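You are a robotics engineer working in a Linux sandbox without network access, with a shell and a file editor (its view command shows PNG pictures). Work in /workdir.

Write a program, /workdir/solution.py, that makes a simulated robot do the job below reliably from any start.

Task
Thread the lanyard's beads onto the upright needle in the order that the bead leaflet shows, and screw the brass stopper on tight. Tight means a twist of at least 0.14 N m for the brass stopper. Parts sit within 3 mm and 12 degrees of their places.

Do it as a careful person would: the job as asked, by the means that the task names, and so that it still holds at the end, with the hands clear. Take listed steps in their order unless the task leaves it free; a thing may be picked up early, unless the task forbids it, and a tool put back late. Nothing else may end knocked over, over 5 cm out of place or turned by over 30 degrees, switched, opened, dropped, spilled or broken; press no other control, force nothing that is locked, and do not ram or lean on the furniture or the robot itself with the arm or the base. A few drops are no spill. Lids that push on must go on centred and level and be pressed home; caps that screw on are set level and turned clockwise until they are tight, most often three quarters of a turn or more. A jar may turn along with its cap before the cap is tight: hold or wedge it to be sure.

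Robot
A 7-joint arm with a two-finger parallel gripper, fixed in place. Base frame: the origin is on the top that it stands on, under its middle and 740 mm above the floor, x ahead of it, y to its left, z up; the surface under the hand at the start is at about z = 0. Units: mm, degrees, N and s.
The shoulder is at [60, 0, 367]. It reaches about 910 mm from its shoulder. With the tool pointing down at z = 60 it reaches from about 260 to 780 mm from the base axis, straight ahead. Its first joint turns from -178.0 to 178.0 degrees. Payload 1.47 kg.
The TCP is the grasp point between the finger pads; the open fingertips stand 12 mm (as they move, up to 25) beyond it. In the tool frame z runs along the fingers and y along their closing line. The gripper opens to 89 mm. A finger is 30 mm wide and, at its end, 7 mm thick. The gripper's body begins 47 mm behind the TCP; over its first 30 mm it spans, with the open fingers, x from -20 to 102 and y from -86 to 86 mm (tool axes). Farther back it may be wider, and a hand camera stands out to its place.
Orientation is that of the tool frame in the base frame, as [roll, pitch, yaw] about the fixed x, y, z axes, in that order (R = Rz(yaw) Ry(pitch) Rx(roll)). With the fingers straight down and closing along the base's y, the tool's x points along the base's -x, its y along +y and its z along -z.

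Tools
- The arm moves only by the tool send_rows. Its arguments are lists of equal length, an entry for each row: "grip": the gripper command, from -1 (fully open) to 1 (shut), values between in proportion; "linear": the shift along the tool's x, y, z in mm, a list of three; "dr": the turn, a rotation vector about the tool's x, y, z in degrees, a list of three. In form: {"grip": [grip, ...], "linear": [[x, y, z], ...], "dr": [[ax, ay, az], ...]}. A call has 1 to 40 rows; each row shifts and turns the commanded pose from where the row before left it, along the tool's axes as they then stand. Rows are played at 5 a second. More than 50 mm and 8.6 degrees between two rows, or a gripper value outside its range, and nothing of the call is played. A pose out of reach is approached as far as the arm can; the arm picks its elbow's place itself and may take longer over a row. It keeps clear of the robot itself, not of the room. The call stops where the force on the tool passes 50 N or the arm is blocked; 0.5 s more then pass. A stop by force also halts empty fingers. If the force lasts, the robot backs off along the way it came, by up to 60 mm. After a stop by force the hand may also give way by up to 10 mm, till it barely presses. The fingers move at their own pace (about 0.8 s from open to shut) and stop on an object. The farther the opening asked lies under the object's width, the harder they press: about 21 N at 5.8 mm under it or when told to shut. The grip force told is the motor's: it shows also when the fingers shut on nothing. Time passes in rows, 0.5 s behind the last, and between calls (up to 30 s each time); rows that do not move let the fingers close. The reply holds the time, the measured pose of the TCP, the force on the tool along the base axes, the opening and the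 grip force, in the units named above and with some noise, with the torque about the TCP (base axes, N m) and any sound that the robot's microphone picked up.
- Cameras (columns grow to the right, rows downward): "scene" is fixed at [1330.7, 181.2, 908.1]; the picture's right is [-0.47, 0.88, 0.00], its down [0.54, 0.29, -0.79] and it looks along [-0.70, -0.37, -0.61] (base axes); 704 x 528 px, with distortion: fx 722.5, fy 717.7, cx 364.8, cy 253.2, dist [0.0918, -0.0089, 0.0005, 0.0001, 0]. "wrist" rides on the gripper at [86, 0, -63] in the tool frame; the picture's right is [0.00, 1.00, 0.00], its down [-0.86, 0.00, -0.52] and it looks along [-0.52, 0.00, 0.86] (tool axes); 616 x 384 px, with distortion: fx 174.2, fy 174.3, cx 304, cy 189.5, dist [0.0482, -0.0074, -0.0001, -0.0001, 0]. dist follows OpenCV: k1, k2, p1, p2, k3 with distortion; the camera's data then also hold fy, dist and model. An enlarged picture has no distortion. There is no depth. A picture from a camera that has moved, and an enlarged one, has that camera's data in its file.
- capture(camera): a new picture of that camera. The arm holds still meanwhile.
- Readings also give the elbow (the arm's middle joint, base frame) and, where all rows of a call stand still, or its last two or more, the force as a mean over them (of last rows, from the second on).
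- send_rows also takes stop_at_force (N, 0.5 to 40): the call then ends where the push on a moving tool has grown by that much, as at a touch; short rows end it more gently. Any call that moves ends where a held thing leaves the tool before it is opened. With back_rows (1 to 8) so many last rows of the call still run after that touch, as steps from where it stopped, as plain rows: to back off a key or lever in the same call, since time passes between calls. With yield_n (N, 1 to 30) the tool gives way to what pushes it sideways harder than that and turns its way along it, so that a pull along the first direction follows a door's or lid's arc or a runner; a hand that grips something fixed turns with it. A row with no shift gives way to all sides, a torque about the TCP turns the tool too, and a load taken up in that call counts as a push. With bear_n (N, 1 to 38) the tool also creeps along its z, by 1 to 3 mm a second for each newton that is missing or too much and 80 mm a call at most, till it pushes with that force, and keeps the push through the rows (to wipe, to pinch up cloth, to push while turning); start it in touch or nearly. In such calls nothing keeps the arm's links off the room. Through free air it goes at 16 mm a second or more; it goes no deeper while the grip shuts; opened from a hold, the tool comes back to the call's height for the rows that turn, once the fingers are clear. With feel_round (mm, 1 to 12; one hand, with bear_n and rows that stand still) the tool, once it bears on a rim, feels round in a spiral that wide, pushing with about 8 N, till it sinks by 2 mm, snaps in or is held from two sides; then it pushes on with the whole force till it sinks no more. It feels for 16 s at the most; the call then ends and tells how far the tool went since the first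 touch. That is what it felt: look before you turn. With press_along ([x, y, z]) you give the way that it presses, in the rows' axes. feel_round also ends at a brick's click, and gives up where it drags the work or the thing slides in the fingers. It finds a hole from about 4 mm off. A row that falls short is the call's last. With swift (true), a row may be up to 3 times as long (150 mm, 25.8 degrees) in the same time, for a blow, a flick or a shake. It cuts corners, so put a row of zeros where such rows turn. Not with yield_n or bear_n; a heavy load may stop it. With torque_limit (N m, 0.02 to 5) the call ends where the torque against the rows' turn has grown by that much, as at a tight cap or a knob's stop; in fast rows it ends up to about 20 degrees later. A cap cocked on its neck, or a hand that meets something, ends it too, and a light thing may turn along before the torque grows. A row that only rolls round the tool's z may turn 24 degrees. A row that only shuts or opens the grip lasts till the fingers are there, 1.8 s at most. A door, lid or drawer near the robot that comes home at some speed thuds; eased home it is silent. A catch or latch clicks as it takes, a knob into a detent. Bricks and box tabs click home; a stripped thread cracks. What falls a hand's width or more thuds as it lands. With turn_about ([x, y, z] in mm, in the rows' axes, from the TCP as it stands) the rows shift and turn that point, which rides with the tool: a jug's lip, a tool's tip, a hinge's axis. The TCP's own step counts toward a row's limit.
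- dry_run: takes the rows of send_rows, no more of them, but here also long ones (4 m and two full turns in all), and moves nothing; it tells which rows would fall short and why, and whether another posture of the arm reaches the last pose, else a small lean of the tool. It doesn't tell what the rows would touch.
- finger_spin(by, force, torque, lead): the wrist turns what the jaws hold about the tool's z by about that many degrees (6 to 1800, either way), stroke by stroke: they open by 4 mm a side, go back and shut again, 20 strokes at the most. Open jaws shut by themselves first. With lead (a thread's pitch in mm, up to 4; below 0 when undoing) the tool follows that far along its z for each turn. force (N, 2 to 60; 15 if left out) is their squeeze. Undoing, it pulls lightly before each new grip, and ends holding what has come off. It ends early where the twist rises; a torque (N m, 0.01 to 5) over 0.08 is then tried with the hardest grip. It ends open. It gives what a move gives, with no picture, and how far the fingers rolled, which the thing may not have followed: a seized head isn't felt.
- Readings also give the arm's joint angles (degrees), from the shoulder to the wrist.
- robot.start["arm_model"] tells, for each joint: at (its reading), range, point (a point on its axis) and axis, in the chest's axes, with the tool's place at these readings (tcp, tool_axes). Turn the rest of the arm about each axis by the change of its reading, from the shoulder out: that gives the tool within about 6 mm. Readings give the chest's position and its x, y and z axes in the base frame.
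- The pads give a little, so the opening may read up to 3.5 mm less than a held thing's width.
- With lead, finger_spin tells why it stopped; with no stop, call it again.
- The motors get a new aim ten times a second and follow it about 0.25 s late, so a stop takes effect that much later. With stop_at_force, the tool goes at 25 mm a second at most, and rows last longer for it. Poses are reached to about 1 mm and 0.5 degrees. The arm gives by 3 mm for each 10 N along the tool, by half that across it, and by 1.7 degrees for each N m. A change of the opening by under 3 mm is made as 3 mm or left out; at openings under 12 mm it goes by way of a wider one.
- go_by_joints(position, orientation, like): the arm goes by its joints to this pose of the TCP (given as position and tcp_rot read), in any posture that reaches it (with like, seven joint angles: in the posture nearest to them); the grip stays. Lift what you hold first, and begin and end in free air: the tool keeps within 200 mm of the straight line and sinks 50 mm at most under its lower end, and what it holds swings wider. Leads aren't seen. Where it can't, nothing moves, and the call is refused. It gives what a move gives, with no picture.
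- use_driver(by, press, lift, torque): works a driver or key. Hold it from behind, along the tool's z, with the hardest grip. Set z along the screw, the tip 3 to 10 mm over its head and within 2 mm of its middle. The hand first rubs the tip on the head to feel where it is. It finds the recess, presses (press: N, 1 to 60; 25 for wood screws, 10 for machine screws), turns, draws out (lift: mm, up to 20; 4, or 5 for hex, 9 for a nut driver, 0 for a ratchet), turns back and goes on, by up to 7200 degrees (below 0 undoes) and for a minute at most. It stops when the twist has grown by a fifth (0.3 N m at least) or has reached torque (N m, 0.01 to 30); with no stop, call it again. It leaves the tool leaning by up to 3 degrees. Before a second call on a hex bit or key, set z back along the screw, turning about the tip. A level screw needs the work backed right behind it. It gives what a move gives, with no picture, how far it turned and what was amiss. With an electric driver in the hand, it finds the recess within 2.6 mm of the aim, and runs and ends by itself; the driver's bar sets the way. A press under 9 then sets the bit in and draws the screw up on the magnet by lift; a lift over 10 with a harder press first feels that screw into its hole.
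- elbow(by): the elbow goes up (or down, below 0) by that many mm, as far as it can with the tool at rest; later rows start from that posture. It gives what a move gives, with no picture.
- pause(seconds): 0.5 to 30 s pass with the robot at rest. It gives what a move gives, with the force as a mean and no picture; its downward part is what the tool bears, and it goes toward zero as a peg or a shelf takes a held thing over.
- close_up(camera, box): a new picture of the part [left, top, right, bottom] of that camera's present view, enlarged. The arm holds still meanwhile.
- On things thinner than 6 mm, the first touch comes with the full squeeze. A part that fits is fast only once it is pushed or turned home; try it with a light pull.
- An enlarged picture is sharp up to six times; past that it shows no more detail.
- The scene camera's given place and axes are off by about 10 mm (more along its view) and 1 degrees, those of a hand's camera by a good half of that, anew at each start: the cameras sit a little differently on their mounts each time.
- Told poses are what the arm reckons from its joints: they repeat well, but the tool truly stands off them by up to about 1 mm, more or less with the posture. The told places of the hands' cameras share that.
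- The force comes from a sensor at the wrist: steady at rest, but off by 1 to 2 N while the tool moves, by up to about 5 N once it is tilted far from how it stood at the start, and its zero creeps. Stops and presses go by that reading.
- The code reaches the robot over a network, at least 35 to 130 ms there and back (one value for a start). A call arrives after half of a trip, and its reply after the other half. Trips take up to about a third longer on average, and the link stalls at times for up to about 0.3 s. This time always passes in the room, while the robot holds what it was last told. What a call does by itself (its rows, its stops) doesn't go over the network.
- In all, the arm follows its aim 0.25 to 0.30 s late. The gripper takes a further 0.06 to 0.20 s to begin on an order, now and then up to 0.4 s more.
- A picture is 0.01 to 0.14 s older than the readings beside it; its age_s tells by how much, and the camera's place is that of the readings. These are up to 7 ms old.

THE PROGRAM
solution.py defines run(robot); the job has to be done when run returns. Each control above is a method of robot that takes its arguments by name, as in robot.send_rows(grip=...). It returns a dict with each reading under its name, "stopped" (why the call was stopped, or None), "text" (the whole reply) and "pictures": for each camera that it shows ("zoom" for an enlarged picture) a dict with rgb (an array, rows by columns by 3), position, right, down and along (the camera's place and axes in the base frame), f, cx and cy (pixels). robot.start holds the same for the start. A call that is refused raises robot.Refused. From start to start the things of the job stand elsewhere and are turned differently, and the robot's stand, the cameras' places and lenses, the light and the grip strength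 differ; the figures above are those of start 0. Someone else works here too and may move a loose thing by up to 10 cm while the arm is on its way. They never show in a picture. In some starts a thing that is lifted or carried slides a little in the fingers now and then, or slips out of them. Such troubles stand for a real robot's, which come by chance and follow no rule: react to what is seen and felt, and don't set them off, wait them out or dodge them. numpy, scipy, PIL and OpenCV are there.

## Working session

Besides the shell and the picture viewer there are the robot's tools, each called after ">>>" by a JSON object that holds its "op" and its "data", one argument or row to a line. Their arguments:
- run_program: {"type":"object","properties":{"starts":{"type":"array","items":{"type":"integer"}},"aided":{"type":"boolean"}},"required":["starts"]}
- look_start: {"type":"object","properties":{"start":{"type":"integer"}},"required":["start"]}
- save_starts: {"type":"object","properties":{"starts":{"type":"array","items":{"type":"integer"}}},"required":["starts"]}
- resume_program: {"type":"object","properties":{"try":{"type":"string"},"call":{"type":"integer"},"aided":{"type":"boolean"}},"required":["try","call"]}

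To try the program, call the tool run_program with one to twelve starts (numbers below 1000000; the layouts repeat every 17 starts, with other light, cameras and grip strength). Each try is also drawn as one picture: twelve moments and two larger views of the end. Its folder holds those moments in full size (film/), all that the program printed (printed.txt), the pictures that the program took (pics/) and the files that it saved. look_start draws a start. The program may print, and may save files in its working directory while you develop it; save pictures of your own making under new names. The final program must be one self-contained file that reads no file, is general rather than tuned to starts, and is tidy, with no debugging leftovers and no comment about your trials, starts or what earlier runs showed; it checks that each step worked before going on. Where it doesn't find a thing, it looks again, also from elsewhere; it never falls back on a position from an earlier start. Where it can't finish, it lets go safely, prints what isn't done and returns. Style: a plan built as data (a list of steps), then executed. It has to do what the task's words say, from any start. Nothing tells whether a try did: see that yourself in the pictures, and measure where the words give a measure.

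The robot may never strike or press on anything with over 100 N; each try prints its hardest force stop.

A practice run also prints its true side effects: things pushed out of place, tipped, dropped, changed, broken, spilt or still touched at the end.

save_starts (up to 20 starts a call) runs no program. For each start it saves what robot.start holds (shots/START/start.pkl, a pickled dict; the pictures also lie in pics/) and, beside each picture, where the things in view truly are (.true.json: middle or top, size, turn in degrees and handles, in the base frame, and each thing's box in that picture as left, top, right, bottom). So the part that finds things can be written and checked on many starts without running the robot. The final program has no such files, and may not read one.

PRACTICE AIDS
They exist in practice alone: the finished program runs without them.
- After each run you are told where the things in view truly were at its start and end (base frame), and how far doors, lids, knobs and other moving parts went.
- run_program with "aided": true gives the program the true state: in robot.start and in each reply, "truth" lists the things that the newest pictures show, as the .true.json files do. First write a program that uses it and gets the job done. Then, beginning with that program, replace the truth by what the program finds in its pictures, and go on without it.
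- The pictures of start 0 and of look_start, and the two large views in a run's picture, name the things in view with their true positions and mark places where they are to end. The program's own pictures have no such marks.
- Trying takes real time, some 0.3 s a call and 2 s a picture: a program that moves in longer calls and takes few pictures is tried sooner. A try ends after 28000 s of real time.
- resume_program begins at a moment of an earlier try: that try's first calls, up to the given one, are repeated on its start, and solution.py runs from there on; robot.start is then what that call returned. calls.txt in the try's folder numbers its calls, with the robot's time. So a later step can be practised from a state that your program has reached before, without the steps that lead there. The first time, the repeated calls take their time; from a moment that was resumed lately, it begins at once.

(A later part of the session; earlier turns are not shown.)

View /workdir/view/wrists.png

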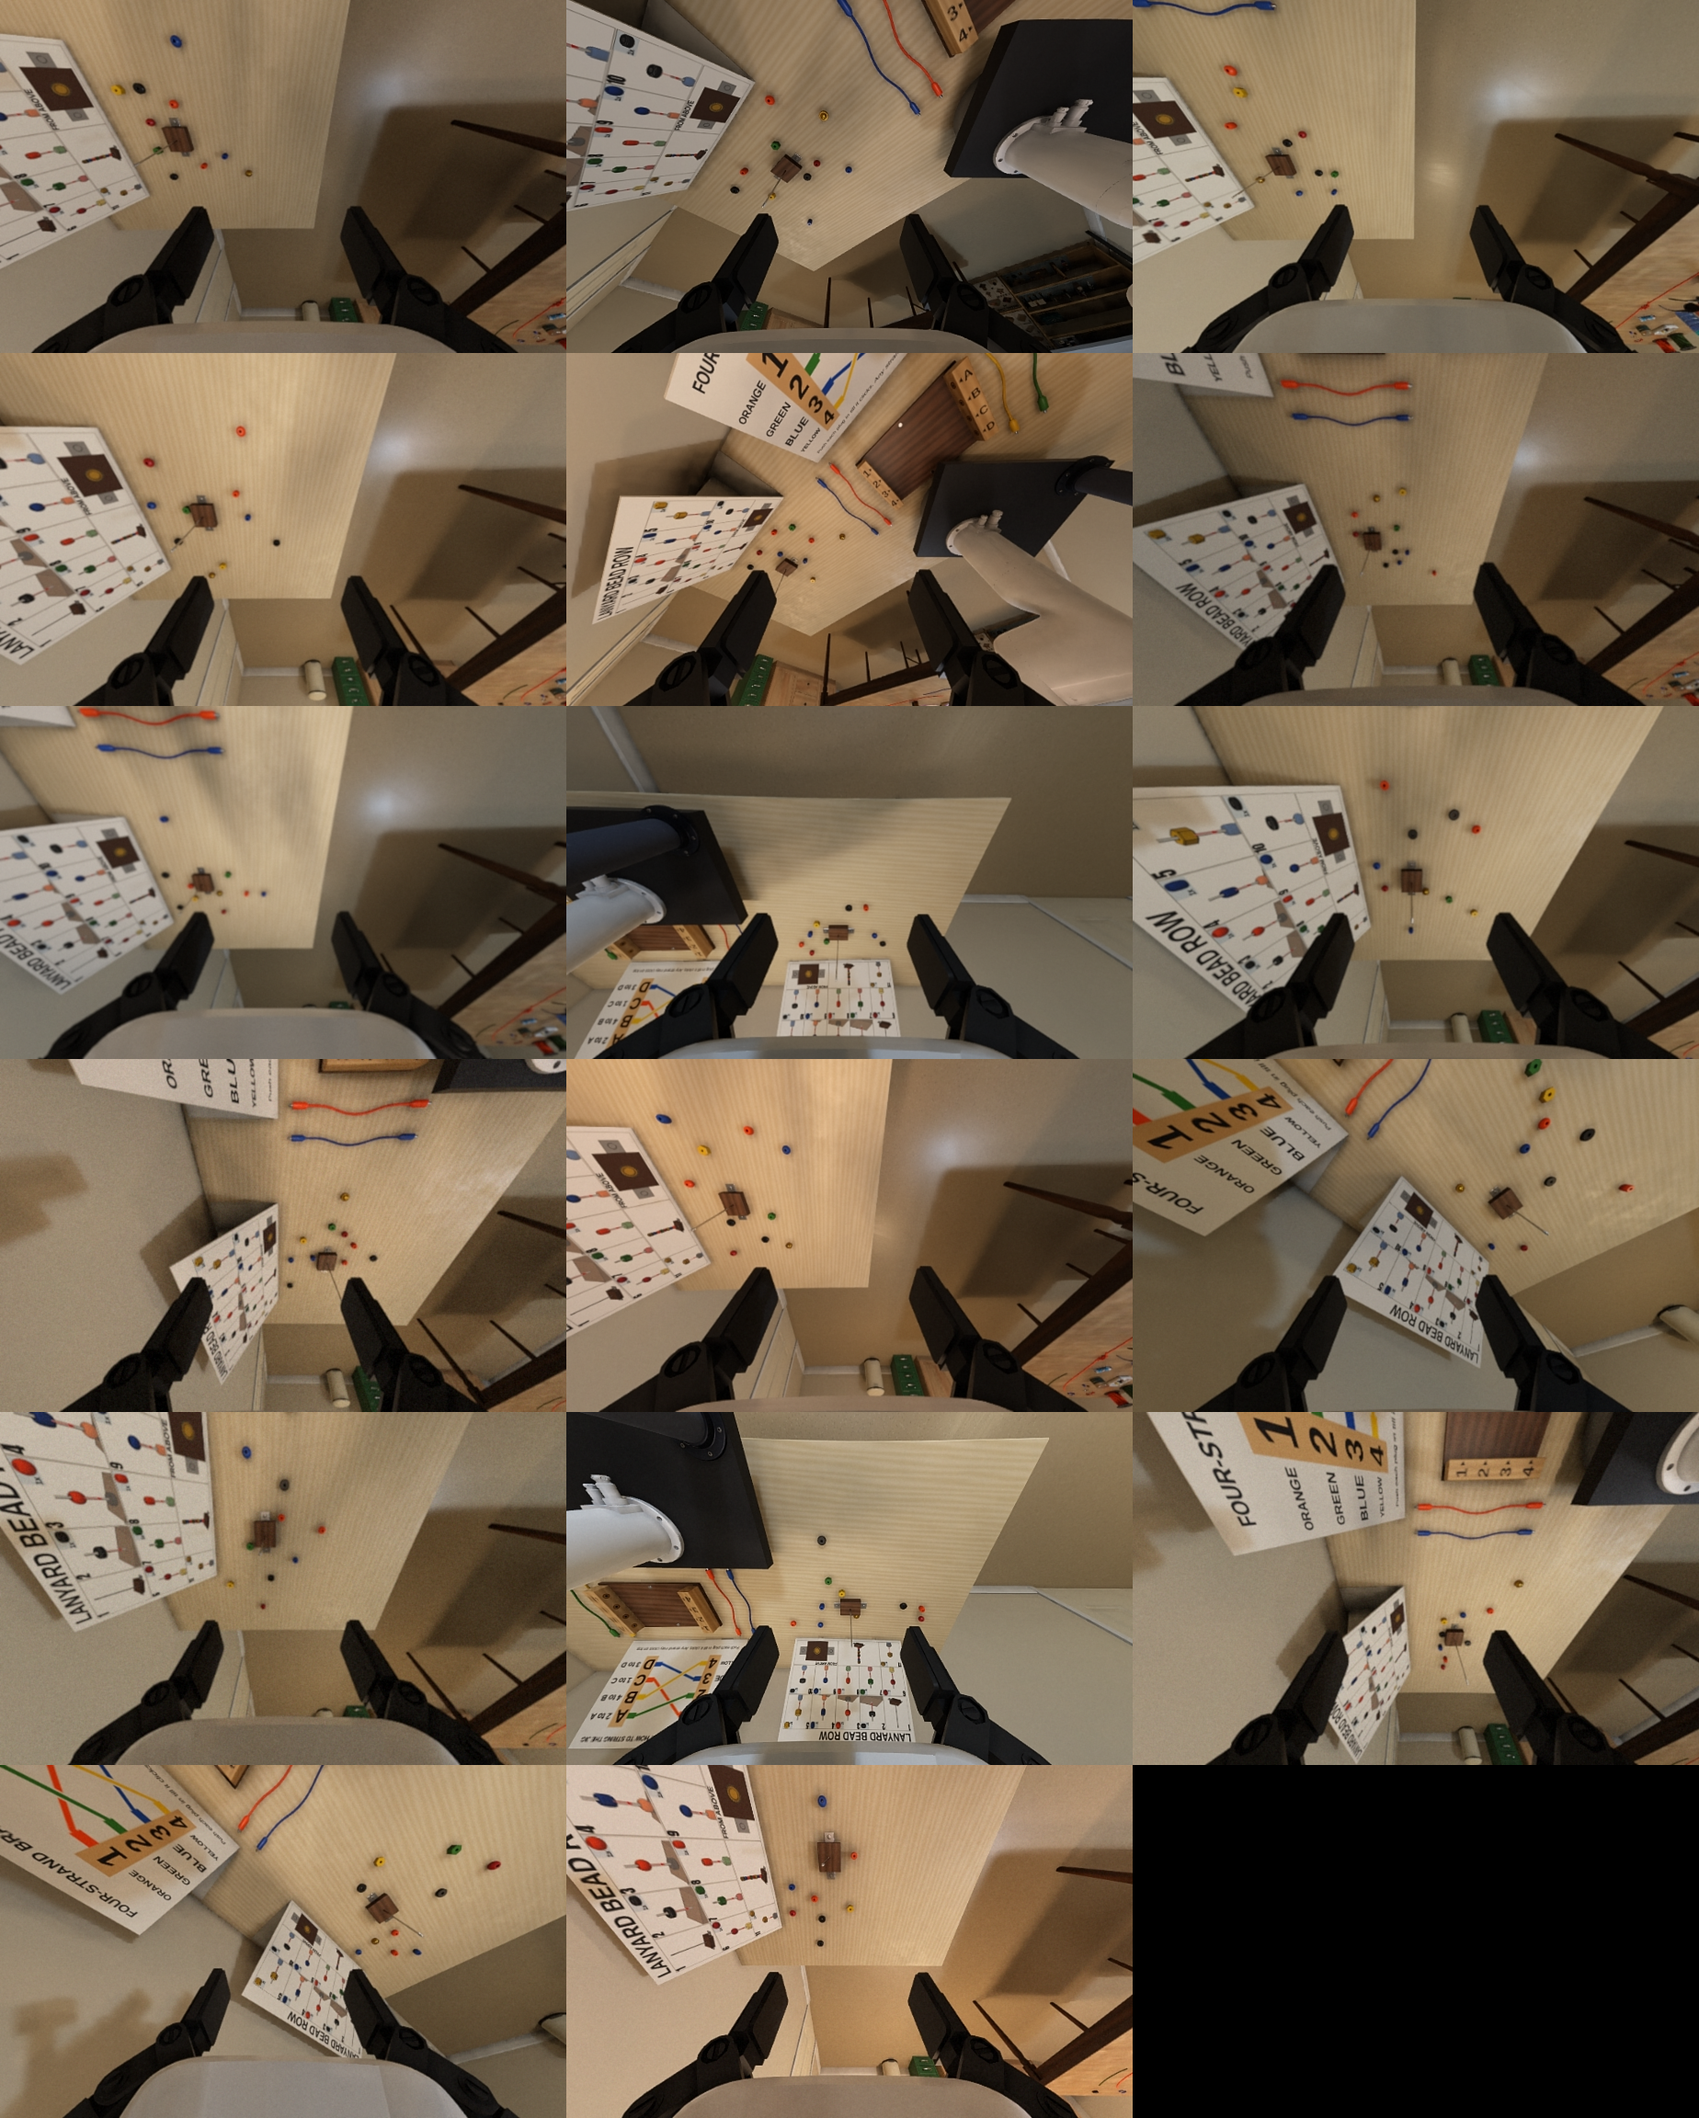

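```bash
cd /workdir; python3 -c "
import pickle,json,numpy as np
from scipy.spatial.transform import Rotation as Rot
np.set_printoptions(precision=3,suppress=True,linewidth=200)
for i in range(17):
    d=pickle.load(open(f'shots/{i}/start.pkl','rb'))
    s=d['pictures']['scene'];w=d['pictures']['wrist']
    R=Rot.from_euler('xyz',d['tcp_rot'],degrees=True).as_matrix()
    print(i,d['position'],d['tcp_rot'],d['joint angles'])
    print('   scene',s['position'],s['along'],s['f'],'wrist',w['f'],w['cx'],w['cy'],w['dist'][:2], R.T@(w['position']-d['position']),R.T@w['along'],R.T@w['right'])
    t=json.load(open(f'shots/{i}/pics/000_scene.true.json'))['things']
    print('   ',' '.join(x['name'][:3]+str([*map(int,x.get('centre',[]))]).replace(' ','') for x in t), set(x.get('tilt') for x in t))
    for x in t:
        if 'tilt' not in x: print(x)
" | cut -c1-330
```

```text
0 [444.1, -36.5, 396.3] [180.0, 0.2, 179.9] [77.3, -48.9, -57.8, 120.9, -39.7, 90.2, -149.3]
   scene [1330.7  181.2  908.1] [-0.7   -0.372 -0.61 ] 722.5 wrist 174.2 304.0 189.5 [ 0.048 -0.007] [ 85.68   -0.05  -63.199] [-0.515 -0.002  0.857] [-0.002  1.     0.001]
    dis[644,-385,5] rou[423,-307,9] bar[567,-204,10] hex[394,-427,8] rou[469,-384,9] hex[550,-397,8] bar[601,-275,10] rou[300,-257,9] dis[390,-379,5] bra[631,-139,8] {0}
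1 [21.6, -389.9, 365.4] [180.0, 0.0, -180.0] [-101.3, -16.4, 5.1, 127.4, 1.6, 68.9, 83.0]
   scene [ 440.3 -285.1 1054. ] [-0.174 -0.197 -0.965] 616.5 wrist 174.2 304.0 189.5 [ 0.048 -0.007] [ 86.4   0.1 -63.2] [-0.517 -0.001  0.856] [0.001 1.    0.002]
    dis[253,-739,5] rou[-16,-563,9] bar[398,-513,10] hex[275,-627,8] rou[151,-467,9] hex[97,-575,8] bar[179,-684,10] rou[172,-373,9] dis[201,-502,5] bra[17,-439,8] blu[-84,-304,4] blu[1,-212,7] blu[-177,-389,7] ora[-125,-264,4] ora[-40,-171,7] ora[-218,-349,7] {0, None, 90}
{'name': 'blue strand', 'centre': [-84.0, -304.0, 4.0], 'corners': [[-13.0, -225.0, 6.0], [-13.0, -225.0, 6.0], [-163.0, -375.0, 6.0], [-163.0, -375.0, 6.0]], 'top_z': 6.0, 'box': [570, 163, 583, 273]}
{'name': 'orange strand', 'centre': [-125.0, -264.0, 4.0], 'corners': [[-54.0, -185.0, 6.0], [-54.0, -185.0, 6.0], [-204.0, -335.0, 6.0], [-204.0, -335.0, 6.0]], 'top_z': 6.0, 'box': [603, 166, 616, 277]}
2 [452.1, 99.3, 406.1] [-180.0, 0.0, 179.9] [94.5, -39.6, -59.8, 116.8, -33.5, 86.5, -136.1]
   scene [ 525.4  -71.1 1060.4] [ 0.098 -0.178 -0.979] 658.8 wrist 174.2 304.0 189.5 [ 0.048 -0.007] [ 86.7    -0.151 -63.4  ] [-0.516 -0.     0.856] [-0.  1.  0.]
    dis[647,-221,5] rou[362,-334,9] bar[725,-187,10] hex[408,-339,8] rou[514,-225,9] hex[650,-167,8] bar[491,-409,10] rou[732,-313,9] dis[542,-281,5] bra[676,-424,8] {0}
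3 [449.1, -112.1, 367.3] [180.0, 0.0, -179.9] [-101.4, -47.0, 63.8, 121.5, 41.2, 85.3, 128.7]
   scene [ 728.1  -26.6 1000.3] [-0.193 -0.269 -0.944] 719.4 wrist 174.2 304.0 189.5 [ 0.048 -0.007] [ 86.3    -0.049 -63.5  ] [-0.517 -0.     0.856] [-0.  1.  0.]
    dis[660,-429,5] rou[359,-195,9] bar[571,-202,10] hex[764,-307,8] rou[426,-421,9] hex[549,-370,8] bar[500,-226,10] rou[536,-460,9] dis[666,-118,5] bra[811,-356,8] {0}
4 [-124.2, -353.4, 425.5] [-180.0, 0.0, -179.9] [-123.1, -15.7, 4.7, 116.9, 1.3, 78.8, 61.2]
   scene [ 467.  -299.3 1030.3] [-0.313 -0.223 -0.923] 671.7 wrist 174.2 304.0 189.5 [ 0.048 -0.007] [ 86.5    -0.149 -63.4  ] [-0.516  0.     0.857] [-0.001  1.    -0.001]
    dis[393,-736,5] rou[141,-478,9] bar[240,-515,10] hex[354,-496,8] rou[197,-681,9] hex[85,-538,8] bar[103,-603,10] rou[205,-606,9] dis[276,-741,5] bra[127,-365,8] bra[-342,-349,133] ora[-111,-384,7] blu[-71,-425,7] ora[-19,-299,4] blu[22,-340,4] {0, 90, None}
{'name': 'orange strand', 'centre': [-19.0, -299.0, 4.0], 'corners': [[52.0, -220.0, 6.0], [52.0, -220.0, 6.0], [-98.0, -370.0, 6.0], [-98.0, -370.0, 6.0]], 'top_z': 6.0, 'box': [519, 200, 558, 318]}
{'name': 'blue strand', 'centre': [22.0, -340.0, 4.0], 'corners': [[93.0, -261.0, 6.0], [93.0, -261.0, 6.0], [-57.0, -411.0, 6.0], [-57.0, -411.0, 6.0]], 'top_z': 6.0, 'box': [486, 205, 523, 323]}
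5 [360.3, -185.7, 420.8] [-180.0, 0.0, -180.0] [-38.3, -24.6, 5.3, 125.2, 2.2, 79.3, 146.1]
   scene [ 603.4   18.7 1055.4] [ 0.038 -0.203 -0.978] 594.0 wrist 174.2 304.0 189.5 [ 0.048 -0.007] [ 86.1  -0.7 -63.3] [-0.516 -0.     0.857] [-0.  1. -0.]
    dis[670,-247,5] rou[509,-369,9] bar[669,-201,10] hex[433,-210,8] rou[585,-381,9] hex[562,-236,8] bar[779,-92,10] rou[722,-233,9] dis[738,-289,5] bra[455,-293,8] blu[250,-199,7] ora[193,-199,7] {0, 90}
6 [394.2, 44.4, 424.3] [-179.9, 0.1, -180.0] [80.6, -50.8, -46.8, 124.4, -34.6, 94.5, -136.5]
   scene [859.    7.6 993.9] [-0.321 -0.175 -0.931] 694.3 wrist 174.2 304.0 189.5 [ 0.048 -0.007] [ 85.889   0.089 -63.45 ] [-0.519  0.001  0.855] [ 0.002  1.    -0.   ]
    dis[586,-349,5] rou[630,-274,9] bar[401,-278,10] hex[687,-274,8] rou[755,-180,9] hex[583,-133,8] bar[664,-78,10] rou[667,-14,9] dis[733,-348,5] bra[665,-180,8] {0}
7 [-104.4, 487.0, 346.5] [-180.0, 0.1, -179.8] [103.5, 7.8, 5.5, 104.3, -0.9, 67.9, -70.9]
   scene [ -15.1  539.2 1011.6] [ 0.23  -0.055 -0.972] 603.4 wrist 174.2 304.0 189.5 [ 0.048 -0.007] [ 86.192  -0.399 -63.251] [-0.517  0.001  0.856] [ 0.001  1.    -0.001]
    dis[339,633,5] rou[341,323,9] bar[282,363,10] hex[234,389,8] rou[391,358,9] hex[324,419,8] bar[156,555,10] rou[289,597,9] dis[163,500,5] bra[253,211,8] {0}
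8 [406.7, -219.8, 340.7] [-180.0, 0.0, -180.0] [-44.8, -12.0, 11.6, 127.2, 2.7, 64.6, 145.4]
   scene [ 614.    39.2 1002.5] [-0.086 -0.224 -0.971] 712.0 wrist 174.2 304.0 189.5 [ 0.048 -0.007] [ 86.1   0.3 -63.3] [-0.517 -0.     0.856] [-0.001  1.    -0.   ]
    dis[390,-127,5] rou[422,-71,9] bar[768,-228,10] hex[689,-22,8] rou[592,-304,9] hex[634,-110,8] bar[333,-281,10] rou[518,-320,9] dis[434,-222,5] bra[605,-183,8] bea[546,-468,133] blu[205,-225,4] blu[200,-99,7] blu[200,-351,7] ora[148,-225,4] ora[143,-99,7] {0, None, 90}
{'name': 'blue strand', 'centre': [205.0, -225.0, 4.0], 'corners': [[200.0, -119.0, 6.0], [200.0, -119.0, 6.0], [200.0, -331.0, 6.0], [200.0, -331.0, 6.0]], 'top_z': 6.0, 'box': [529, 98, 594, 222]}
{'name': 'orange strand', 'centre': [148.0, -225.0, 4.0], 'corners': [[143.0, -119.0, 6.0], [143.0, -119.0, 6.0], [143.0, -331.0, 6.0], [143.0, -331.0, 6.0]], 'top_z': 6.0, 'box': [564, 85, 630, 209]}
9 [284.5, -391.4, 377.6] [-179.9, -0.1, -179.8] [-62.0, -5.1, 1.8, 114.3, 0.1, 70.8, 119.6]
   scene [763.4  48.2 975.8] [-0.349 -0.351 -0.869] 668.9 wrist 174.2 304.0 189.5 [ 0.048 -0.007] [ 85.711   0.088 -63.351] [-0.518 -0.001  0.855] [-0.     1.     0.001]
    dis[692,-346,5] rou[571,-161,9] bar[549,-274,10] hex[479,-312,8] rou[456,-185,9] hex[430,-228,8] bar[497,-147,10] rou[561,-348,9] dis[554,-66,5] bra[338,-208,8] blu[200,-351,7] ora[143,-351,7] blu[205,-225,4] bea[565,-489,133] ora[148,-225,4] {0, 90, None}
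{'name': 'blue strand', 'centre': [205.0, -225.0, 4.0], 'corners': [[200.0, -119.0, 6.0], [200.0, -119.0, 6.0], [200.0, -331.0, 6.0], [200.0, -331.0, 6.0]], 'top_z': 6.0, 'box': [434, 210, 532, 287]}
{'name': 'orange strand', 'centre': [148.0, -225.0, 4.0], 'corners': [[143.0, -119.0, 6.0], [143.0, -119.0, 6.0], [143.0, -331.0, 6.0], [143.0, -331.0, 6.0]], 'top_z': 6.0, 'box': [456, 191, 553, 265]}
10 [417.8, 54.0, 417.9] [180.0, 0.0, -180.0] [82.5, -45.6, -50.8, 121.9, -33.7, 90.7, -138.6]
   scene [1036.7   67.4  784.4] [-0.635 -0.311 -0.707] 689.9 wrist 174.2 304.0 189.5 [ 0.048 -0.007] [ 85.9   0.2 -63.4] [-0.518 -0.001  0.855] [-0.002  1.     0.   ]
    dis[580,-314,5] rou[457,-377,9] bar[313,-357,10] hex[374,-300,8] rou[702,-348,9] hex[556,-179,8] bar[330,-175,10] rou[370,-95,9] dis[647,-224,5] bra[673,-147,8] {0}
11 [445.3, -127.3, 376.8] [-180.0, 0.0, 180.0] [-103.5, -46.3, 63.1, 120.2, 40.2, 86.3, 127.0]
   scene [ 220.   445.7 1028.8] [ 0.217 -0.199 -0.956] 583.5 wrist 174.2 304.0 189.5 [ 0.048 -0.007] [ 86.4  -0.6 -63.2] [-0.516  0.001  0.856] [ 0.001  1.    -0.001]
    dis[366,266,5] rou[343,160,9] bar[669,134,10] hex[297,146,8] rou[676,241,9] hex[257,102,8] bar[484,423,10] rou[389,138,9] dis[466,232,5] bra[479,4,8] bea[663,-71,133] blu[354,-213,7] ora[314,-253,7] blu[269,-120,4] ora[229,-160,4] {0, 90, None}
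{'name': 'blue strand', 'centre': [269.0, -120.0, 4.0], 'corners': [[190.0, -49.0, 6.0], [190.0, -49.0, 6.0], [340.0, -199.0, 6.0], [340.0, -199.0, 6.0]], 'top_z': 6.0, 'box': [590, 138, 607, 247]}
{'name': 'orange strand', 'centre': [229.0, -160.0, 4.0], 'corners': [[150.0, -89.0, 6.0], [150.0, -89.0, 6.0], [300.0, -239.0, 6.0], [300.0, -239.0, 6.0]], 'top_z': 6.0, 'box': [624, 138, 636, 222]}
12 [395.2, -284.5, 402.7] [180.0, 0.0, -180.0] [-32.5, -7.7, -7.3, 112.9, -1.0, 74.8, 140.5]
   scene [ 435.5  147.1 1317.1] [ 0.026 -0.322 -0.947] 722.5 wrist 174.2 304.0 189.5 [ 0.048 -0.007] [ 86.1   0.5 -63.6] [-0.518  0.001  0.855] [ 0.001  1.    -0.   ]
    dis[300,-273,5] rou[405,-167,9] bar[492,-236,10] hex[580,-450,8] rou[674,-346,9] hex[450,-372,8] bar[372,-280,10] rou[241,-358,9] dis[558,-314,5] bra[168,-261,8] bea[324,-552,133] {0}
13 [63.9, 393.4, 380.5] [180.0, 0.0, -179.9] [81.3, -16.5, 7.2, 124.9, 2.1, 71.5, -92.5]
   scene [  47.9  622.  1047.6] [ 0.15  -0.228 -0.962] 681.4 wrist 174.2 304.0 189.5 [ 0.048 -0.007] [ 86.401  -0.649 -63.3  ] [-0.516  0.001  0.856] [ 0.     1.    -0.001]
    dis[97,332,5] rou[404,206,9] bar[323,317,10] hex[268,386,8] rou[377,673,9] hex[222,344,8] bar[330,662,10] rou[411,306,9] dis[322,599,5] bra[367,438,8] {0}
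14 [194.5, -424.7, 357.0] [179.9, 0.0, -180.0] [-74.5, -5.6, 2.0, 118.1, 0.2, 67.5, 107.4]
   scene [570.8 -19.3 993.1] [-0.076 -0.306 -0.949] 616.2 wrist 174.2 304.0 189.5 [ 0.048 -0.007] [ 86.1     0.311 -63.5  ] [-0.516  0.     0.856] [-0.001  1.    -0.   ]
    dis[556,-317,5] rou[444,-174,9] bar[618,-319,10] hex[489,-317,8] rou[741,-297,9] hex[654,-108,8] bar[689,-293,10] rou[462,-258,9] dis[601,-217,5] bra[345,-115,8] blu[200,-401,7] ora[143,-401,7] bra[-45,-539,133] blu[205,-275,4] ora[148,-275,4] blu[200,-149,7] {0, 90, None}
{'name': 'blue strand', 'centre': [205.0, -275.0, 4.0], 'corners': [[200.0, -169.0, 6.0], [200.0, -169.0, 6.0], [200.0, -381.0, 6.0], [200.0, -381.0, 6.0]], 'top_z': 6.0, 'box': [529, 199, 575, 316]}
{'name': 'orange strand', 'centre': [148.0, -275.0, 4.0], 'corners': [[143.0, -169.0, 6.0], [143.0, -169.0, 6.0], [143.0, -381.0, 6.0], [143.0, -381.0, 6.0]], 'top_z': 6.0, 'box': [562, 191, 609, 308]}
15 [436.2, -154.8, 400.7] [180.0, 0.1, 180.0] [-47.1, -15.2, 21.8, 119.4, 5.8, 74.8, 152.5]
   scene [ 118.3  245.9 1051.5] [ 0.397  0.013 -0.917] 722.5 wrist 174.2 304.0 189.5 [ 0.048 -0.007] [ 85.89   0.3  -63.25] [-0.517 -0.001  0.856] [0.    1.    0.001]
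    dis[463,63,5] rou[605,201,9] bar[680,297,10] hex[397,89,8] rou[415,365,9] hex[377,255,8] bar[683,226,10] rou[682,106,9] dis[481,280,5] bra[639,151,8] blu[354,-213,7] ora[314,-253,7] bea[710,-52,133] blu[269,-120,4] ora[229,-160,4] {0, 90, None}
{'name': 'blue strand', 'centre': [269.0, -120.0, 4.0], 'corners': [[190.0, -49.0, 6.0], [190.0, -49.0, 6.0], [340.0, -199.0, 6.0], [340.0, -199.0, 6.0]], 'top_z': 6.0, 'box': [596, 418, 700, 533]}
{'name': 'orange strand', 'centre': [229.0, -160.0, 4.0], 'corners': [[150.0, -89.0, 6.0], [150.0, -89.0, 6.0], [300.0, -239.0, 6.0], [300.0, -239.0, 6.0]], 'top_z': 6.0, 'box': [653, 449, 736, 534]}
16 [416.6, -229.8, 433.8] [180.0, 0.0, -180.0] [-51.5, -11.2, 16.7, 110.8, 3.3, 79.9, 144.4]
   scene [1083.5  140.9 1090.3] [-0.561 -0.29  -0.775] 722.5 wrist 174.2 304.0 189.5 [ 0.048 -0.007] [ 86.5  -0.1 -63.1] [-0.518 -0.001  0.856] [-0.002  1.     0.   ]
    dis[645,-324,5] rou[478,-328,9] bar[443,-391,10] hex[510,-216,8] rou[526,-404,9] hex[70,-300,8] bar[360,-209,10] rou[251,-286,9] dis[548,-310,5] bra[165,-205,8] {0}
```

```bash
cd /workdir; mkdir -p dev; cat > dev/geo.py <<'EOF'
import numpy as np, cv2, json, pickle
from scipy.spatial.transform import Rotation as Rot
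np.set_printoptions(precision=2,suppress=True,linewidth=200)
def camR(p): return np.array([p['right'],p['down'],p['along']],float).T
def K(p): return np.array([[p['f'],0,p['cx']],[0,p.get('fy',p['f']),p['cy']],[0,0,1.]])
def ray(p,uv):
    n=cv2.undistortPoints(np.array(uv,float).reshape(-1,1,2),K(p),np.array(p.get('dist',[0]*5),float)).reshape(-1,2)
    d=np.c_[n,np.ones(len(n))]@camR(p).T
    return d/np.linalg.norm(d,axis=1)[:,None]
def onplane(p,uv,z):
    d=ray(p,uv); o=np.array(p['position'],float)
    return o+d*((z-o[2])/d[:,2])[:,None]
def proj(p,X):
    Xc=(np.array(X,float).reshape(-1,3)-p['position'])@camR(p)
    return cv2.projectPoints(Xc,np.zeros(3),np.zeros(3),K(p),np.array(p.get('dist',[0]*5),float))[0].reshape(-1,2)
def start(i): return pickle.load(open(f'/workdir/shots/{i}/start.pkl','rb'))
def truth(i,c='scene'): return json.load(open(f'/workdir/shots/{i}/pics/000_{c}.true.json'))['things']
EOF
cd dev; python3 -c "
from geo import *
for i in range(17):
    d=start(i); m=d['arm_model']; 
    t=[x for x in truth(i) if x['name'].endswith('bead') or 'stopper' in x['name']]
    print(i,m['point'][0],np.round([np.hypot(x['centre'][0]-60,x['centre'][1]) for x in t]))
    for c in ['scene','wrist']:
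      for x in truth(i,c):
        if 'leaflet' in x['name'] and 'bead' in x['name']: print('    ',c,x)
p=start(0)['pictures']['scene']
print(onplane(p,[[322,318]],20))
for z in (150,170,190): print(onplane(p,[[320,257]],z))
" | cut -c1-260
```

```text
0 [60.0, 0.0, 0.0] [699. 475. 547. 542. 561. 631. 607. 352. 503. 588.]
1 [60.0, 0.0, 0.0] [764. 568. 614. 663. 476. 576. 694. 389. 521. 441.]
2 [60.0, 0.0, 0.0] [627. 450. 691. 486. 507. 613. 594. 741. 558. 748.]
3 [60.0, 0.0, 0.0] [738. 357. 549. 768. 558. 613. 495. 662. 617. 831.]
4 [60.0, 0.0, 0.0] [808. 485. 546. 577. 695. 539. 605. 623. 772. 371.]
5 [60.0, 0.0, 0.0] [658. 581. 641. 428. 649. 555. 725. 702. 737. 492.]
6 [60.0, 0.0, 0.0] [631. 632. 440. 684. 718. 540. 609. 607. 758. 631.]
7 [60.0, 0.0, 0.0] [692. 428. 426. 426. 488. 495. 563. 639. 510. 286.]
8 [60.0, 0.0, 0.0] [354. 369. 744. 629. 613. 584. 392. 559. 435. 575.]
     scene {'name': 'bead leaflet', 'centre': [546.0, -468.0, 133.0], 'size': [420.0, 193.0, 265.0], 'yaw': -179.0, 'tilt': 0, 'foot_top_z': [0.0, 265.0], 'box': [69, -26, 438, 203]}
     wrist {'name': 'bead leaflet', 'centre': [546.0, -468.0, 133.0], 'size': [420.0, 193.0, 265.0], 'yaw': -179.0, 'tilt': 0, 'foot_top_z': [0.0, 265.0], 'box': [-19, 81, 258, 337]}
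9 [60.0, 0.0, 0.0] [721. 536. 561. 522. 437. 435. 461. 610. 498. 347.]
     scene {'name': 'bead leaflet', 'centre': [565.0, -489.0, 133.0], 'size': [420.0, 193.0, 265.0], 'yaw': 180.0, 'tilt': 0, 'foot_top_z': [0.0, 265.0], 'box': [1, 84, 346, 419]}
     wrist {'name': 'bead leaflet', 'centre': [565.0, -489.0, 133.0], 'size': [420.0, 193.0, 265.0], 'yaw': 180.0, 'tilt': 0, 'foot_top_z': [0.0, 265.0], 'box': [180, 155, 302, 357]}
10 [60.0, 0.0, 0.0] [607. 547. 438. 434. 730. 527. 322. 324. 628. 630.]
11 [60.0, 0.0, 0.0] [405. 325. 624. 278. 661. 222. 599. 357. 468. 419.]
     scene {'name': 'bead leaflet', 'centre': [663.0, -71.0, 133.0], 'size': [420.0, 193.0, 265.0], 'yaw': -135.0, 'tilt': 0, 'foot_top_z': [0.0, 265.0], 'box': [305, -26, 568, 117]}
     wrist {'name': 'bead leaflet', 'centre': [663.0, -71.0, 133.0], 'size': [420.0, 193.0, 265.0], 'yaw': -135.0, 'tilt': 0, 'foot_top_z': [0.0, 265.0], 'box': [215, 126, 390, 338]}
12 [60.0, 0.0, 0.0] [363. 383. 492. 688. 705. 539. 419. 401. 589. 282.]
     scene {'name': 'bead leaflet', 'centre': [324.0, -552.0, 133.0], 'size': [420.0, 193.0, 265.0], 'yaw': 171.0, 'tilt': 0, 'foot_top_z': [0.0, 265.0], 'box': [342, 19, 604, 212]}
     wrist {'name': 'bead leaflet', 'centre': [324.0, -552.0, 133.0], 'size': [420.0, 193.0, 265.0], 'yaw': 171.0, 'tilt': 0, 'foot_top_z': [0.0, 265.0], 'box': [-19, -12, 235, 241]}
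13 [60.0, 0.0, 0.0] [334. 401. 412. 438. 744. 380. 715. 466. 654. 535.]
14 [60.0, 0.0, 0.0] [589. 422. 643. 533. 743. 604. 694. 478. 583. 307.]
15 [60.0, 0.0, 0.0] [408. 581. 687. 349. 509. 407. 663. 631. 506. 598.]
     scene {'name': 'bead leaflet', 'centre': [710.0, -52.0, 133.0], 'size': [420.0, 193.0, 265.0], 'yaw': -135.0, 'tilt': 0, 'foot_top_z': [0.0, 265.0], 'box': [428, -28, 745, 314]}
     wrist {'name': 'bead leaflet', 'centre': [710.0, -52.0, 133.0], 'size': [420.0, 193.0, 265.0], 'yaw': -135.0, 'tilt': 0, 'foot_top_z': [0.0, 265.0], 'box': [262, 146, 401, 319]}
16 [60.0, 0.0, 0.0] [669. 531. 547. 499. 617. 300. 366. 344. 578. 230.]
[[ 517.7  -338.28   20.  ]]
[[ 505.83 -343.91  150.  ]]
[[ 527.59 -330.05  170.  ]]
[[ 549.35 -316.2   190.  ]]
```

```bash
cd /workdir; cat > solution.py <<'EOF'
import numpy as np, os, sys, pickle
from scipy.spatial.transform import Rotation as Rot
from PIL import Image
def Rof(r): return Rot.from_euler('xyz',r['tcp_rot'],degrees=True).as_matrix()
def down(yaw,lean=0):
    return Rot.from_euler('z',yaw,degrees=True).as_matrix()@np.diag([-1.,1,-1])@Rot.from_euler('y',lean,degrees=True).as_matrix()
class A:
    def __init__(s,robot): s.r=robot; s.last=robot.start; s.p=np.array(s.last['position']); s.R=Rof(s.last); s.g=-1
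    def go(s,p,R,step=45,**kw):
        p=np.array(p,float); rv=Rot.from_matrix(s.R.T@R).as_rotvec(degrees=True)
        n=int(max(1,np.ceil(np.linalg.norm(p-s.p)/step),np.ceil(np.linalg.norm(rv)/8)))
        lin=[];Rc=s.R
        for i in range(n):
            lin.append((Rc.T@(p-s.p)/n).tolist()); Rc=Rc@Rot.from_rotvec(rv/n,degrees=True).as_matrix()
        s.last=s.r.send_rows(grip=[s.g]*n,linear=lin,dr=[(rv/n).tolist()]*n,**kw); s.p=p; s.R=R
        print(s.last['text'], list(s.last['pictures']))
def run(robot):
    print(os.getcwd(), os.path.exists('/workdir/dev/geo.py'), [m for m in dir(robot) if m[0]!='_'])
    a=A(robot)
    r=robot.close_up(camera='scene',box=[262,245,382,365]); print(r['text'],{k:(v if k!='rgb' else v.shape) for k,v in r['pictures']['zoom'].items()})
    a.go([500,-270,300],down(-90))
    r=robot.capture(camera='wrist'); print(r['text'])
    r=robot.close_up(camera='wrist',box=[220,130,400,290]); print(r['text'],{k:(v if k!='rgb' else v.shape) for k,v in r['pictures']['zoom'].items()})
    a.go([520,-300,300],down(-90,35))
    r=robot.capture(camera='wrist')
    r=robot.close_up(camera='wrist',box=[150,20,460,260]); print(r['text'],{k:(v if k!='rgb' else v.shape) for k,v in r['pictures']['zoom'].items()})
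    a.go([518,-335,230],down(0))
    a.g=0.55
    a.go([518,-335,230],down(0))
    robot.pause(seconds=1)
    r=robot.capture(camera='wrist')
    r=robot.close_up(camera='wrist',box=[254,150,354,250]); print(r['text'],{k:(v if k!='rgb' else v.shape) for k,v in r['pictures']['zoom'].items()})
EOF
```

```text
(no output)
```

>>> {"op": "run_program", "data": {
  "starts": [0],
  "aided": true
}}

```text
start 0: the program ran to its end; ended at 11 s after 12 calls; force stops 0; side effects: none; picture: runs/002_start0/film.png
truly, at the start (base frame, mm): disc bead middle [644.0, -385.0, 5.0], turned 147.0 degrees; round bead middle [423.0, -307.0, 9.0], turned -36.0 degrees; barrel bead middle [567.0, -204.0, 10.0], turned 36.0 degrees; hex bead middle [394.0, -427.0, 8.0], turned 11.0 degrees; round bead middle [469.0, -384.0, 9.0], turned 34.0 degrees; hex bead middle [550.0, -397.0, 8.0], turned -41.0 degrees; barrel bead middle [601.0, -275.0, 10.0], turned 102.0 degrees; round bead middle [300.0, -257.0, 9.0], turned 50.0 degrees; disc bead middle [390.0, -379.0, 5.0], turned 57.0 degrees; brass stopper middle [631.0, -139.0, 8.0], turned -57.0 degrees
truly, at the end (base frame, mm): disc bead middle [644.0, -385.0, 5.0], turned 147.0 degrees; round bead middle [423.0, -307.0, 9.0], turned -36.0 degrees; barrel bead middle [567.0, -204.0, 10.0], turned 36.0 degrees; hex bead middle [394.0, -427.0, 8.0], turned 11.0 degrees; round bead middle [469.0, -384.0, 9.0], turned 34.0 degrees; hex bead middle [550.0, -397.0, 8.0], turned -41.0 degrees; barrel bead middle [601.0, -275.0, 10.0], turned 102.0 degrees; round bead middle [300.0, -257.0, 9.0], turned 50.0 degrees; disc bead middle [390.0, -379.0, 5.0], turned 57.0 degrees; brass stopper middle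 [631.0, -139.0, 8.0], turned -57.0 degrees; bead leaflet middle [513.0, -591.0, 133.0], turned -180.0 degrees; blue strand middle [155.0, -325.0, 4.0]; blue cord plug middle [150.0, -451.0, 7.0], turned 180.0 degrees
ipper_width: 88.7
grasp_force: 0.0
joint angles: [82.0, -36.6, -98.7, 106.5, -38.6, 71.6, -94.7]
elbow: [86.0, -187.1, 596.9]
joints allow a turn about the tool's z of: [290.0, -90.0]
chest position: [-0.0, 0.0, 367.0]
chest axes: [[1.0, 0.0, 0.0], [0.0, 1.0, 0.0], [0.0, 0.0, 1.0]] []
taken
2.44 times; it has an f, cx and cy of its own {'position': array([ 501.1, -184. ,  363.1]), 'right': array([ 1.    , -0.0023, -0.0012]), 'down': array([-0.0014, -0.8539,  0.5205]), 'along': array([-0.0023, -0.5205, -0.8539]), 'f': 424.4, 'cx': 293.8, 'cy': 143.9, 'age_s': 0.027, 'rgb': (385, 616, 3)}
time_s: 4.8
position: [520.5, -300.1, 300.7]
tcp_rot: [179.9, -34.9, 90.0]
ft_force: [0.1, -0.2, -0.5]
ft_torque: [0.07, -0.01, 0.01]
gripper_width: 88.7
grasp_force: 0.1
joint angles: [96.6, -60.2, -106.7, 71.1, -23.2, 96.6, -107.4]
elbow: [140.1, -254.4, 498.9]
joints allow a turn about the tool's z of: [310.0, -80.0]
chest position: [-0.0, 0.0, 367.0]
chest axes: [[1.0, 0.0, 0.0], [0.0, 1.0, 0.0], [0.0, 0.0, 1.0]] []
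1.65 times; it has an f, cx and cy of its own {'position': array([ 520.8, -265.9,  402. ]), 'right': array([ 1.    , -0.0025, -0.0011]), 'down': array([-0.0025, -0.9979, -0.0645]), 'along': array([-0.001 ,  0.0645, -0.9979]), 'f': 287.5, 'cx': 306.3, 'cy': 269.5, 'age_s': 0.025, 'rgb': (385, 616, 3)}
time_s: 8.2
position: [518.2, -335.5, 230.8]
tcp_rot: [179.9, 0.2, 180.0]
ft_force: [-0.1, -0.2, 0.1]
ft_torque: [0.02, -0.01, 0.0]
gripper_width: 88.7
grasp_force: 0.1
joint angles: [88.0, -83.9, -79.2, 95.4, -82.7, 99.9, -175.4]
elbow: [101.0, -291.9, 407.9]
joints allow a turn about the tool's z of: [360.0, 0.0]
chest position: [-0.0, 0.0, 367.0]
chest axes: [[1.0, -0.0001, 0.0], [0.0001, 1.0, 0.0], [0.0, 0.0, 1.0]] []
time_s: 9.8
position: [518.3, -335.5, 230.8]
tcp_rot: [179.9, 0.1, 179.9]
ft_force: [-0.2, -0.1, 0.0]
mean force: [-0.07, -0.01, 0.01]
ft_torque: [0.01, -0.03, 0.0]
gripper_width: 20.0
grasp_force: 0.0
joint angles: [88.1, -83.8, -79.3, 95.3, -82.7, 99.9, -175.4]
elbow: [101.8, -291.9, 408.0]
joints allow a turn about the tool's z of: [360.0, 0.0]
chest position: [-0.0, 0.0, 367.0]
chest axes: [[1.0, 0.0, 0.0], [0.0, 1.0, 0.0], [0.0, 0.0, 1.0]] []
3.87 times; it has an f, cx and cy of its own {'position': array([ 432.7, -335.5,  294.2]), 'right': array([2.6e-03, 1.0e+00, 3.0e-04]), 'down': array([ 0.8561, -0.0025,  0.5167]), 'along': array([ 0.5167, -0.0011, -0.8561]), 'f': 674.2, 'cx': 307.9, 'cy': 152.3, 'age_s': 0.038, 'rgb': (385, 616, 3)}
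```

```bash
cd /workdir; ls -R runs/002_start0; head -12 runs/002_start0/printed.txt; cat runs/002_start0/calls.txt | cut -c1-200
```

```text
runs/002_start0:
calls.txt
film
film.png
pics
printed.txt
solution.py

runs/002_start0/film:
00_0s.png
01_0s.png
02_0s.png
03_8s.png
04_8s.png
05_8s.png
06_8s.png
07_8s.png
08_8s.png
09_11s.png
10_11s.png
11_11s.png

runs/002_start0/pics:
000_scene.json
000_scene.png
000_wrist.json
000_wrist.png
001_zoom.json
001_zoom.png
003_wrist.json
003_wrist.png
004_zoom.json
004_zoom.png
006_wrist.json
006_wrist.png
007_zoom.json
007_zoom.png
012_wrist.json
012_wrist.png
013_zoom.json
013_zoom.png
/workdir/runs/002_start0 True ['Refused', 'start']
4.36 times; it has an f, cx and cy of its own {'position': array([1330.7,  181.2,  908.1]), 'right': array([-0.4693,  0.883 ,  0.    ]), 'down': array([ 0.5384,  0.2862, -0.7926]), 'along': array([-0.6999, -0.372 , -0.6097]), 'f': 3147.0, 'cx': 538.1, 'cy': 35.8, 'age_s': 0.074, 'rgb': (525, 704, 3)}
time_s: 3.1
position: [501.1, -269.9, 300.4]
tcp_rot: [-180.0, 0.1, 89.9]
ft_force: [-0.3, 0.2, 0.0]
ft_torque: [-0.02, -0.05, 0.0]
gripper_width: 88.7
grasp_force: 0.0
joint angles: [82.0, -36.6, -98.7, 106.5, -38.6, 71.6, -94.7]
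elbow: [86.0, -187.1, 596.9]
joints allow a turn about the tool's z of: [290.0, -90.0]
1 0.1 s close_up
2 3.1 s send_rows
3 3.1 s capture
4 3.2 s close_up
5 4.8 s send_rows
6 4.9 s capture
7 5.0 s close_up
8 8.2 s send_rows
9 9.8 s send_rows
10 11.3 s pause
11 11.4 s capture
12 11.4 s close_up
```

```bash
cd /workdir; cat > dev/mont.py <<'EOF'
import sys
from PIL import Image, ImageDraw
def mont(files,out,cols=2,scale=1.0,label=True):
    ims=[Image.open(f).convert('RGB') if isinstance(f,str) else Image.fromarray(f) for f in files]
    ims=[i.resize((int(i.width*scale),int(i.height*scale)),Image.LANCZOS) if scale!=1 else i for i in ims]
    w=max(i.width for i in ims);h=max(i.height for i in ims)
    W=Image.new('RGB',(w*cols,h*((len(ims)+cols-1)//cols)))
    for k,i in enumerate(ims):
        W.paste(i,(w*(k%cols),h*(k//cols)))
        if label and isinstance(files[k],str): ImageDraw.Draw(W).text((w*(k%cols)+3,h*(k//cols)+3),files[k].split('/')[-1][:-4],fill=(0,255,255))
    W.save(out)
if __name__=='__main__':
    mont(sys.argv[4:],sys.argv[1],int(sys.argv[2]),float(sys.argv[3]))
EOF
P=runs/002_start0/pics; python3 dev/mont.py view/a.png 2 1 $P/001_zoom.png $P/003_wrist.png $P/004_zoom.png $P/007_zoom.png $P/012_wrist.png $P/013_zoom.png
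```

```text
(no output)
```

View /workdir/view/a.png

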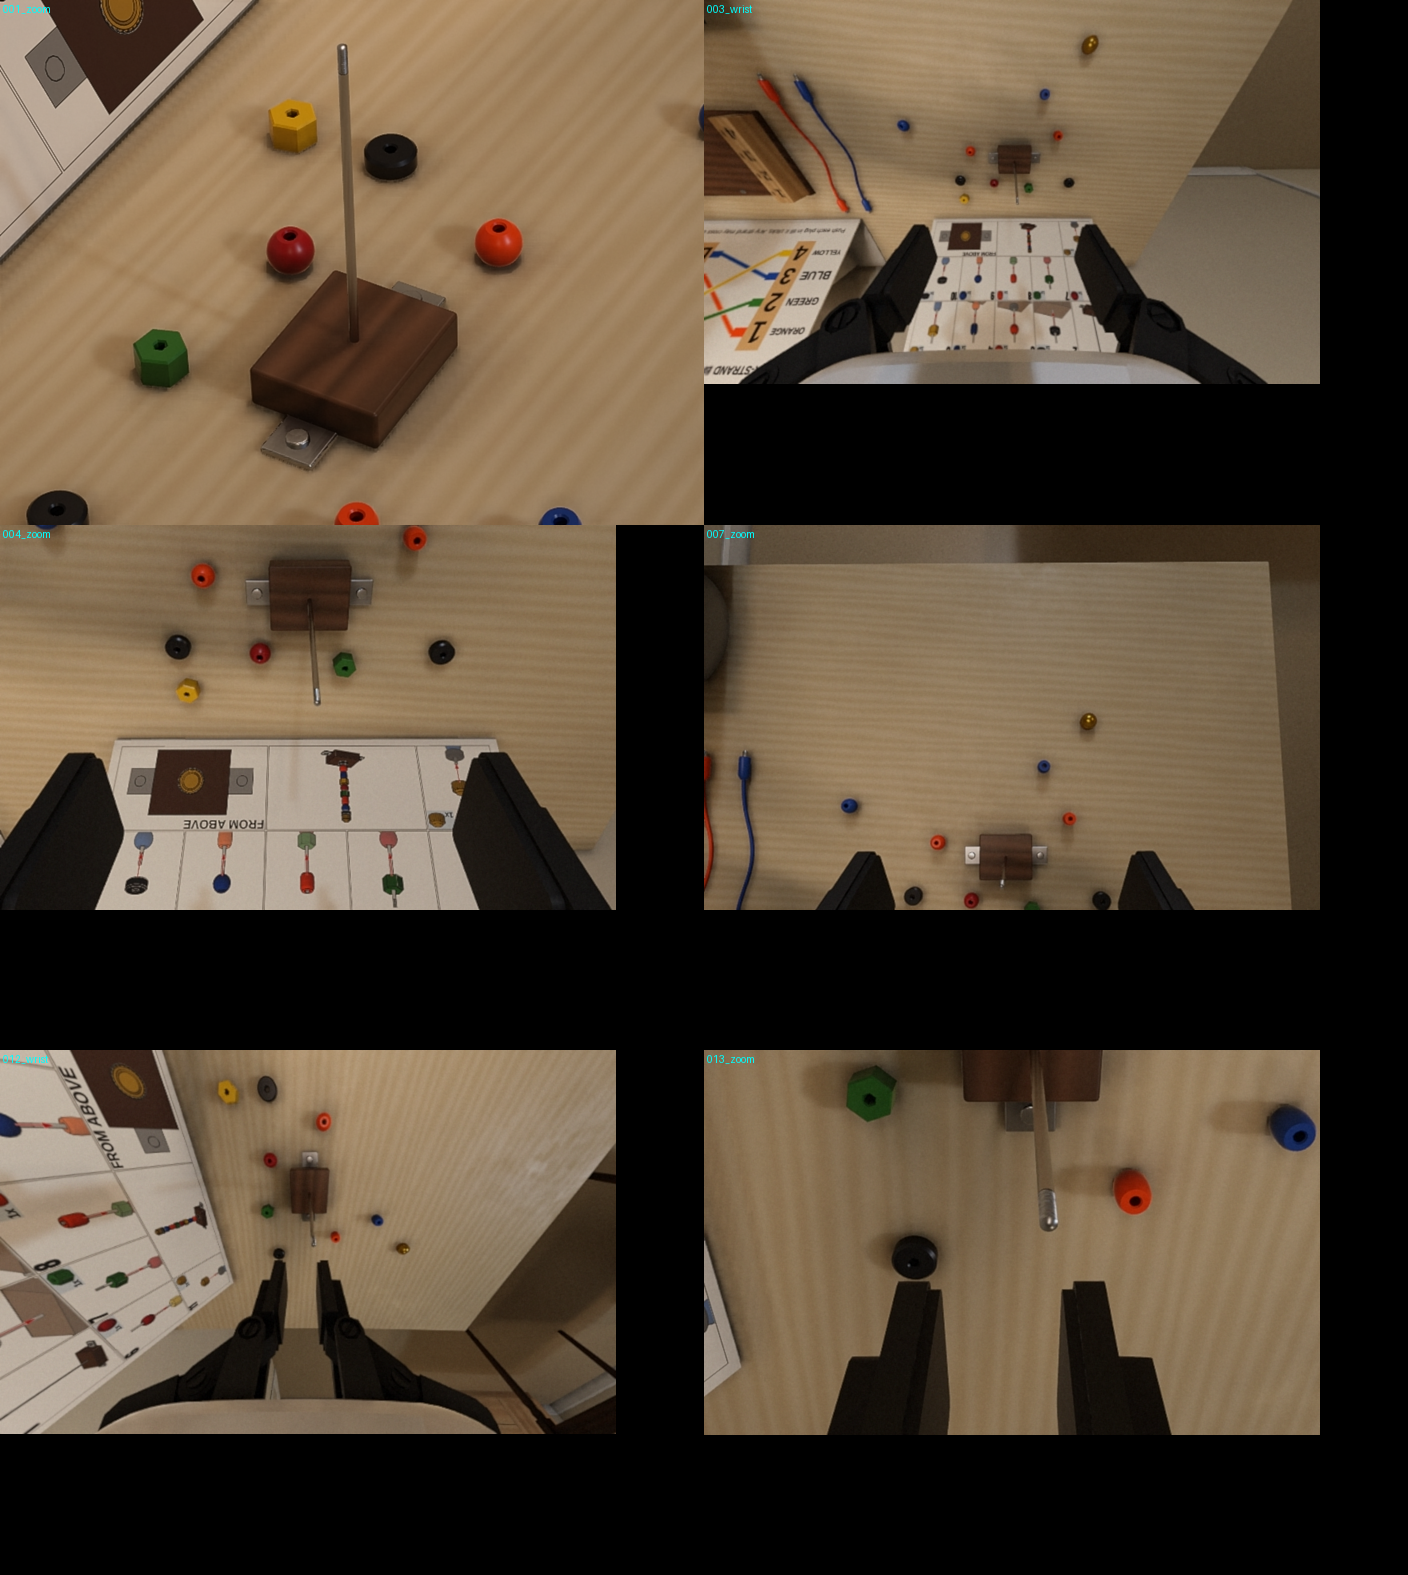

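```bash
cd /workdir; cat > dev/x1.py <<'EOF'
import numpy as np, os, sys, pickle
from scipy.spatial.transform import Rotation as Rot
def Rof(r): return Rot.from_euler('xyz',r['tcp_rot'],degrees=True).as_matrix()
def down(yaw,lean=0):
    return Rot.from_euler('z',yaw,degrees=True).as_matrix()@np.diag([-1.,1,-1])@Rot.from_euler('y',lean,degrees=True).as_matrix()
class A:
    def __init__(s,robot): s.r=robot; s.last=robot.start; s.p=np.array(s.last['position']); s.R=Rof(s.last); s.g=-1
    def go(s,p,R=None,step=45,hold=0,**kw):
        R=s.R if R is None else R
        p=np.array(p,float); rv=Rot.from_matrix(s.R.T@R).as_rotvec(degrees=True)
        n=int(max(1,np.ceil(np.linalg.norm(p-s.p)/step),np.ceil(np.linalg.norm(rv)/8)))
        lin=[];Rc=s.R
        for i in range(n):
            lin.append((Rc.T@(p-s.p)/n).tolist()); Rc=Rc@Rot.from_rotvec(rv/n,degrees=True).as_matrix()
        s.last=r=s.r.send_rows(grip=[s.g]*(n+hold),linear=lin+[[0,0,0]]*hold,dr=[(rv/n).tolist()]*n+[[0,0,0]]*hold,**kw); s.p=p; s.R=R
        s.show(p)
        if r['stopped']: s.p=np.array(r['position']); s.R=Rof(r)
        return r
    def show(s,p=None):
        r=s.last
        print('%.1f'%r['time_s'],'cmd',None if p is None else np.round(p,1).tolist(),'pos',r['position'],r['tcp_rot'],'F',r['ft_force'],'T',r['ft_torque'],'w',r['gripper_width'],r['grasp_force'],r['joint angles'],r['stopped'] or '',r.get('sound',''))
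EOF
cat > solution.py <<'EOF'
import sys; sys.path.insert(0,'/workdir/dev')
from x1 import *
def run(robot):
    a=A(robot)
    r=robot.close_up(camera='scene',box=[90,0,420,240])
    r=robot.close_up(camera='scene',box=[90,40,260,160])
    r=robot.close_up(camera='scene',box=[250,20,420,140])
    r=robot.close_up(camera='scene',box=[120,110,290,230])
EOF
```

```text
(no output)
```

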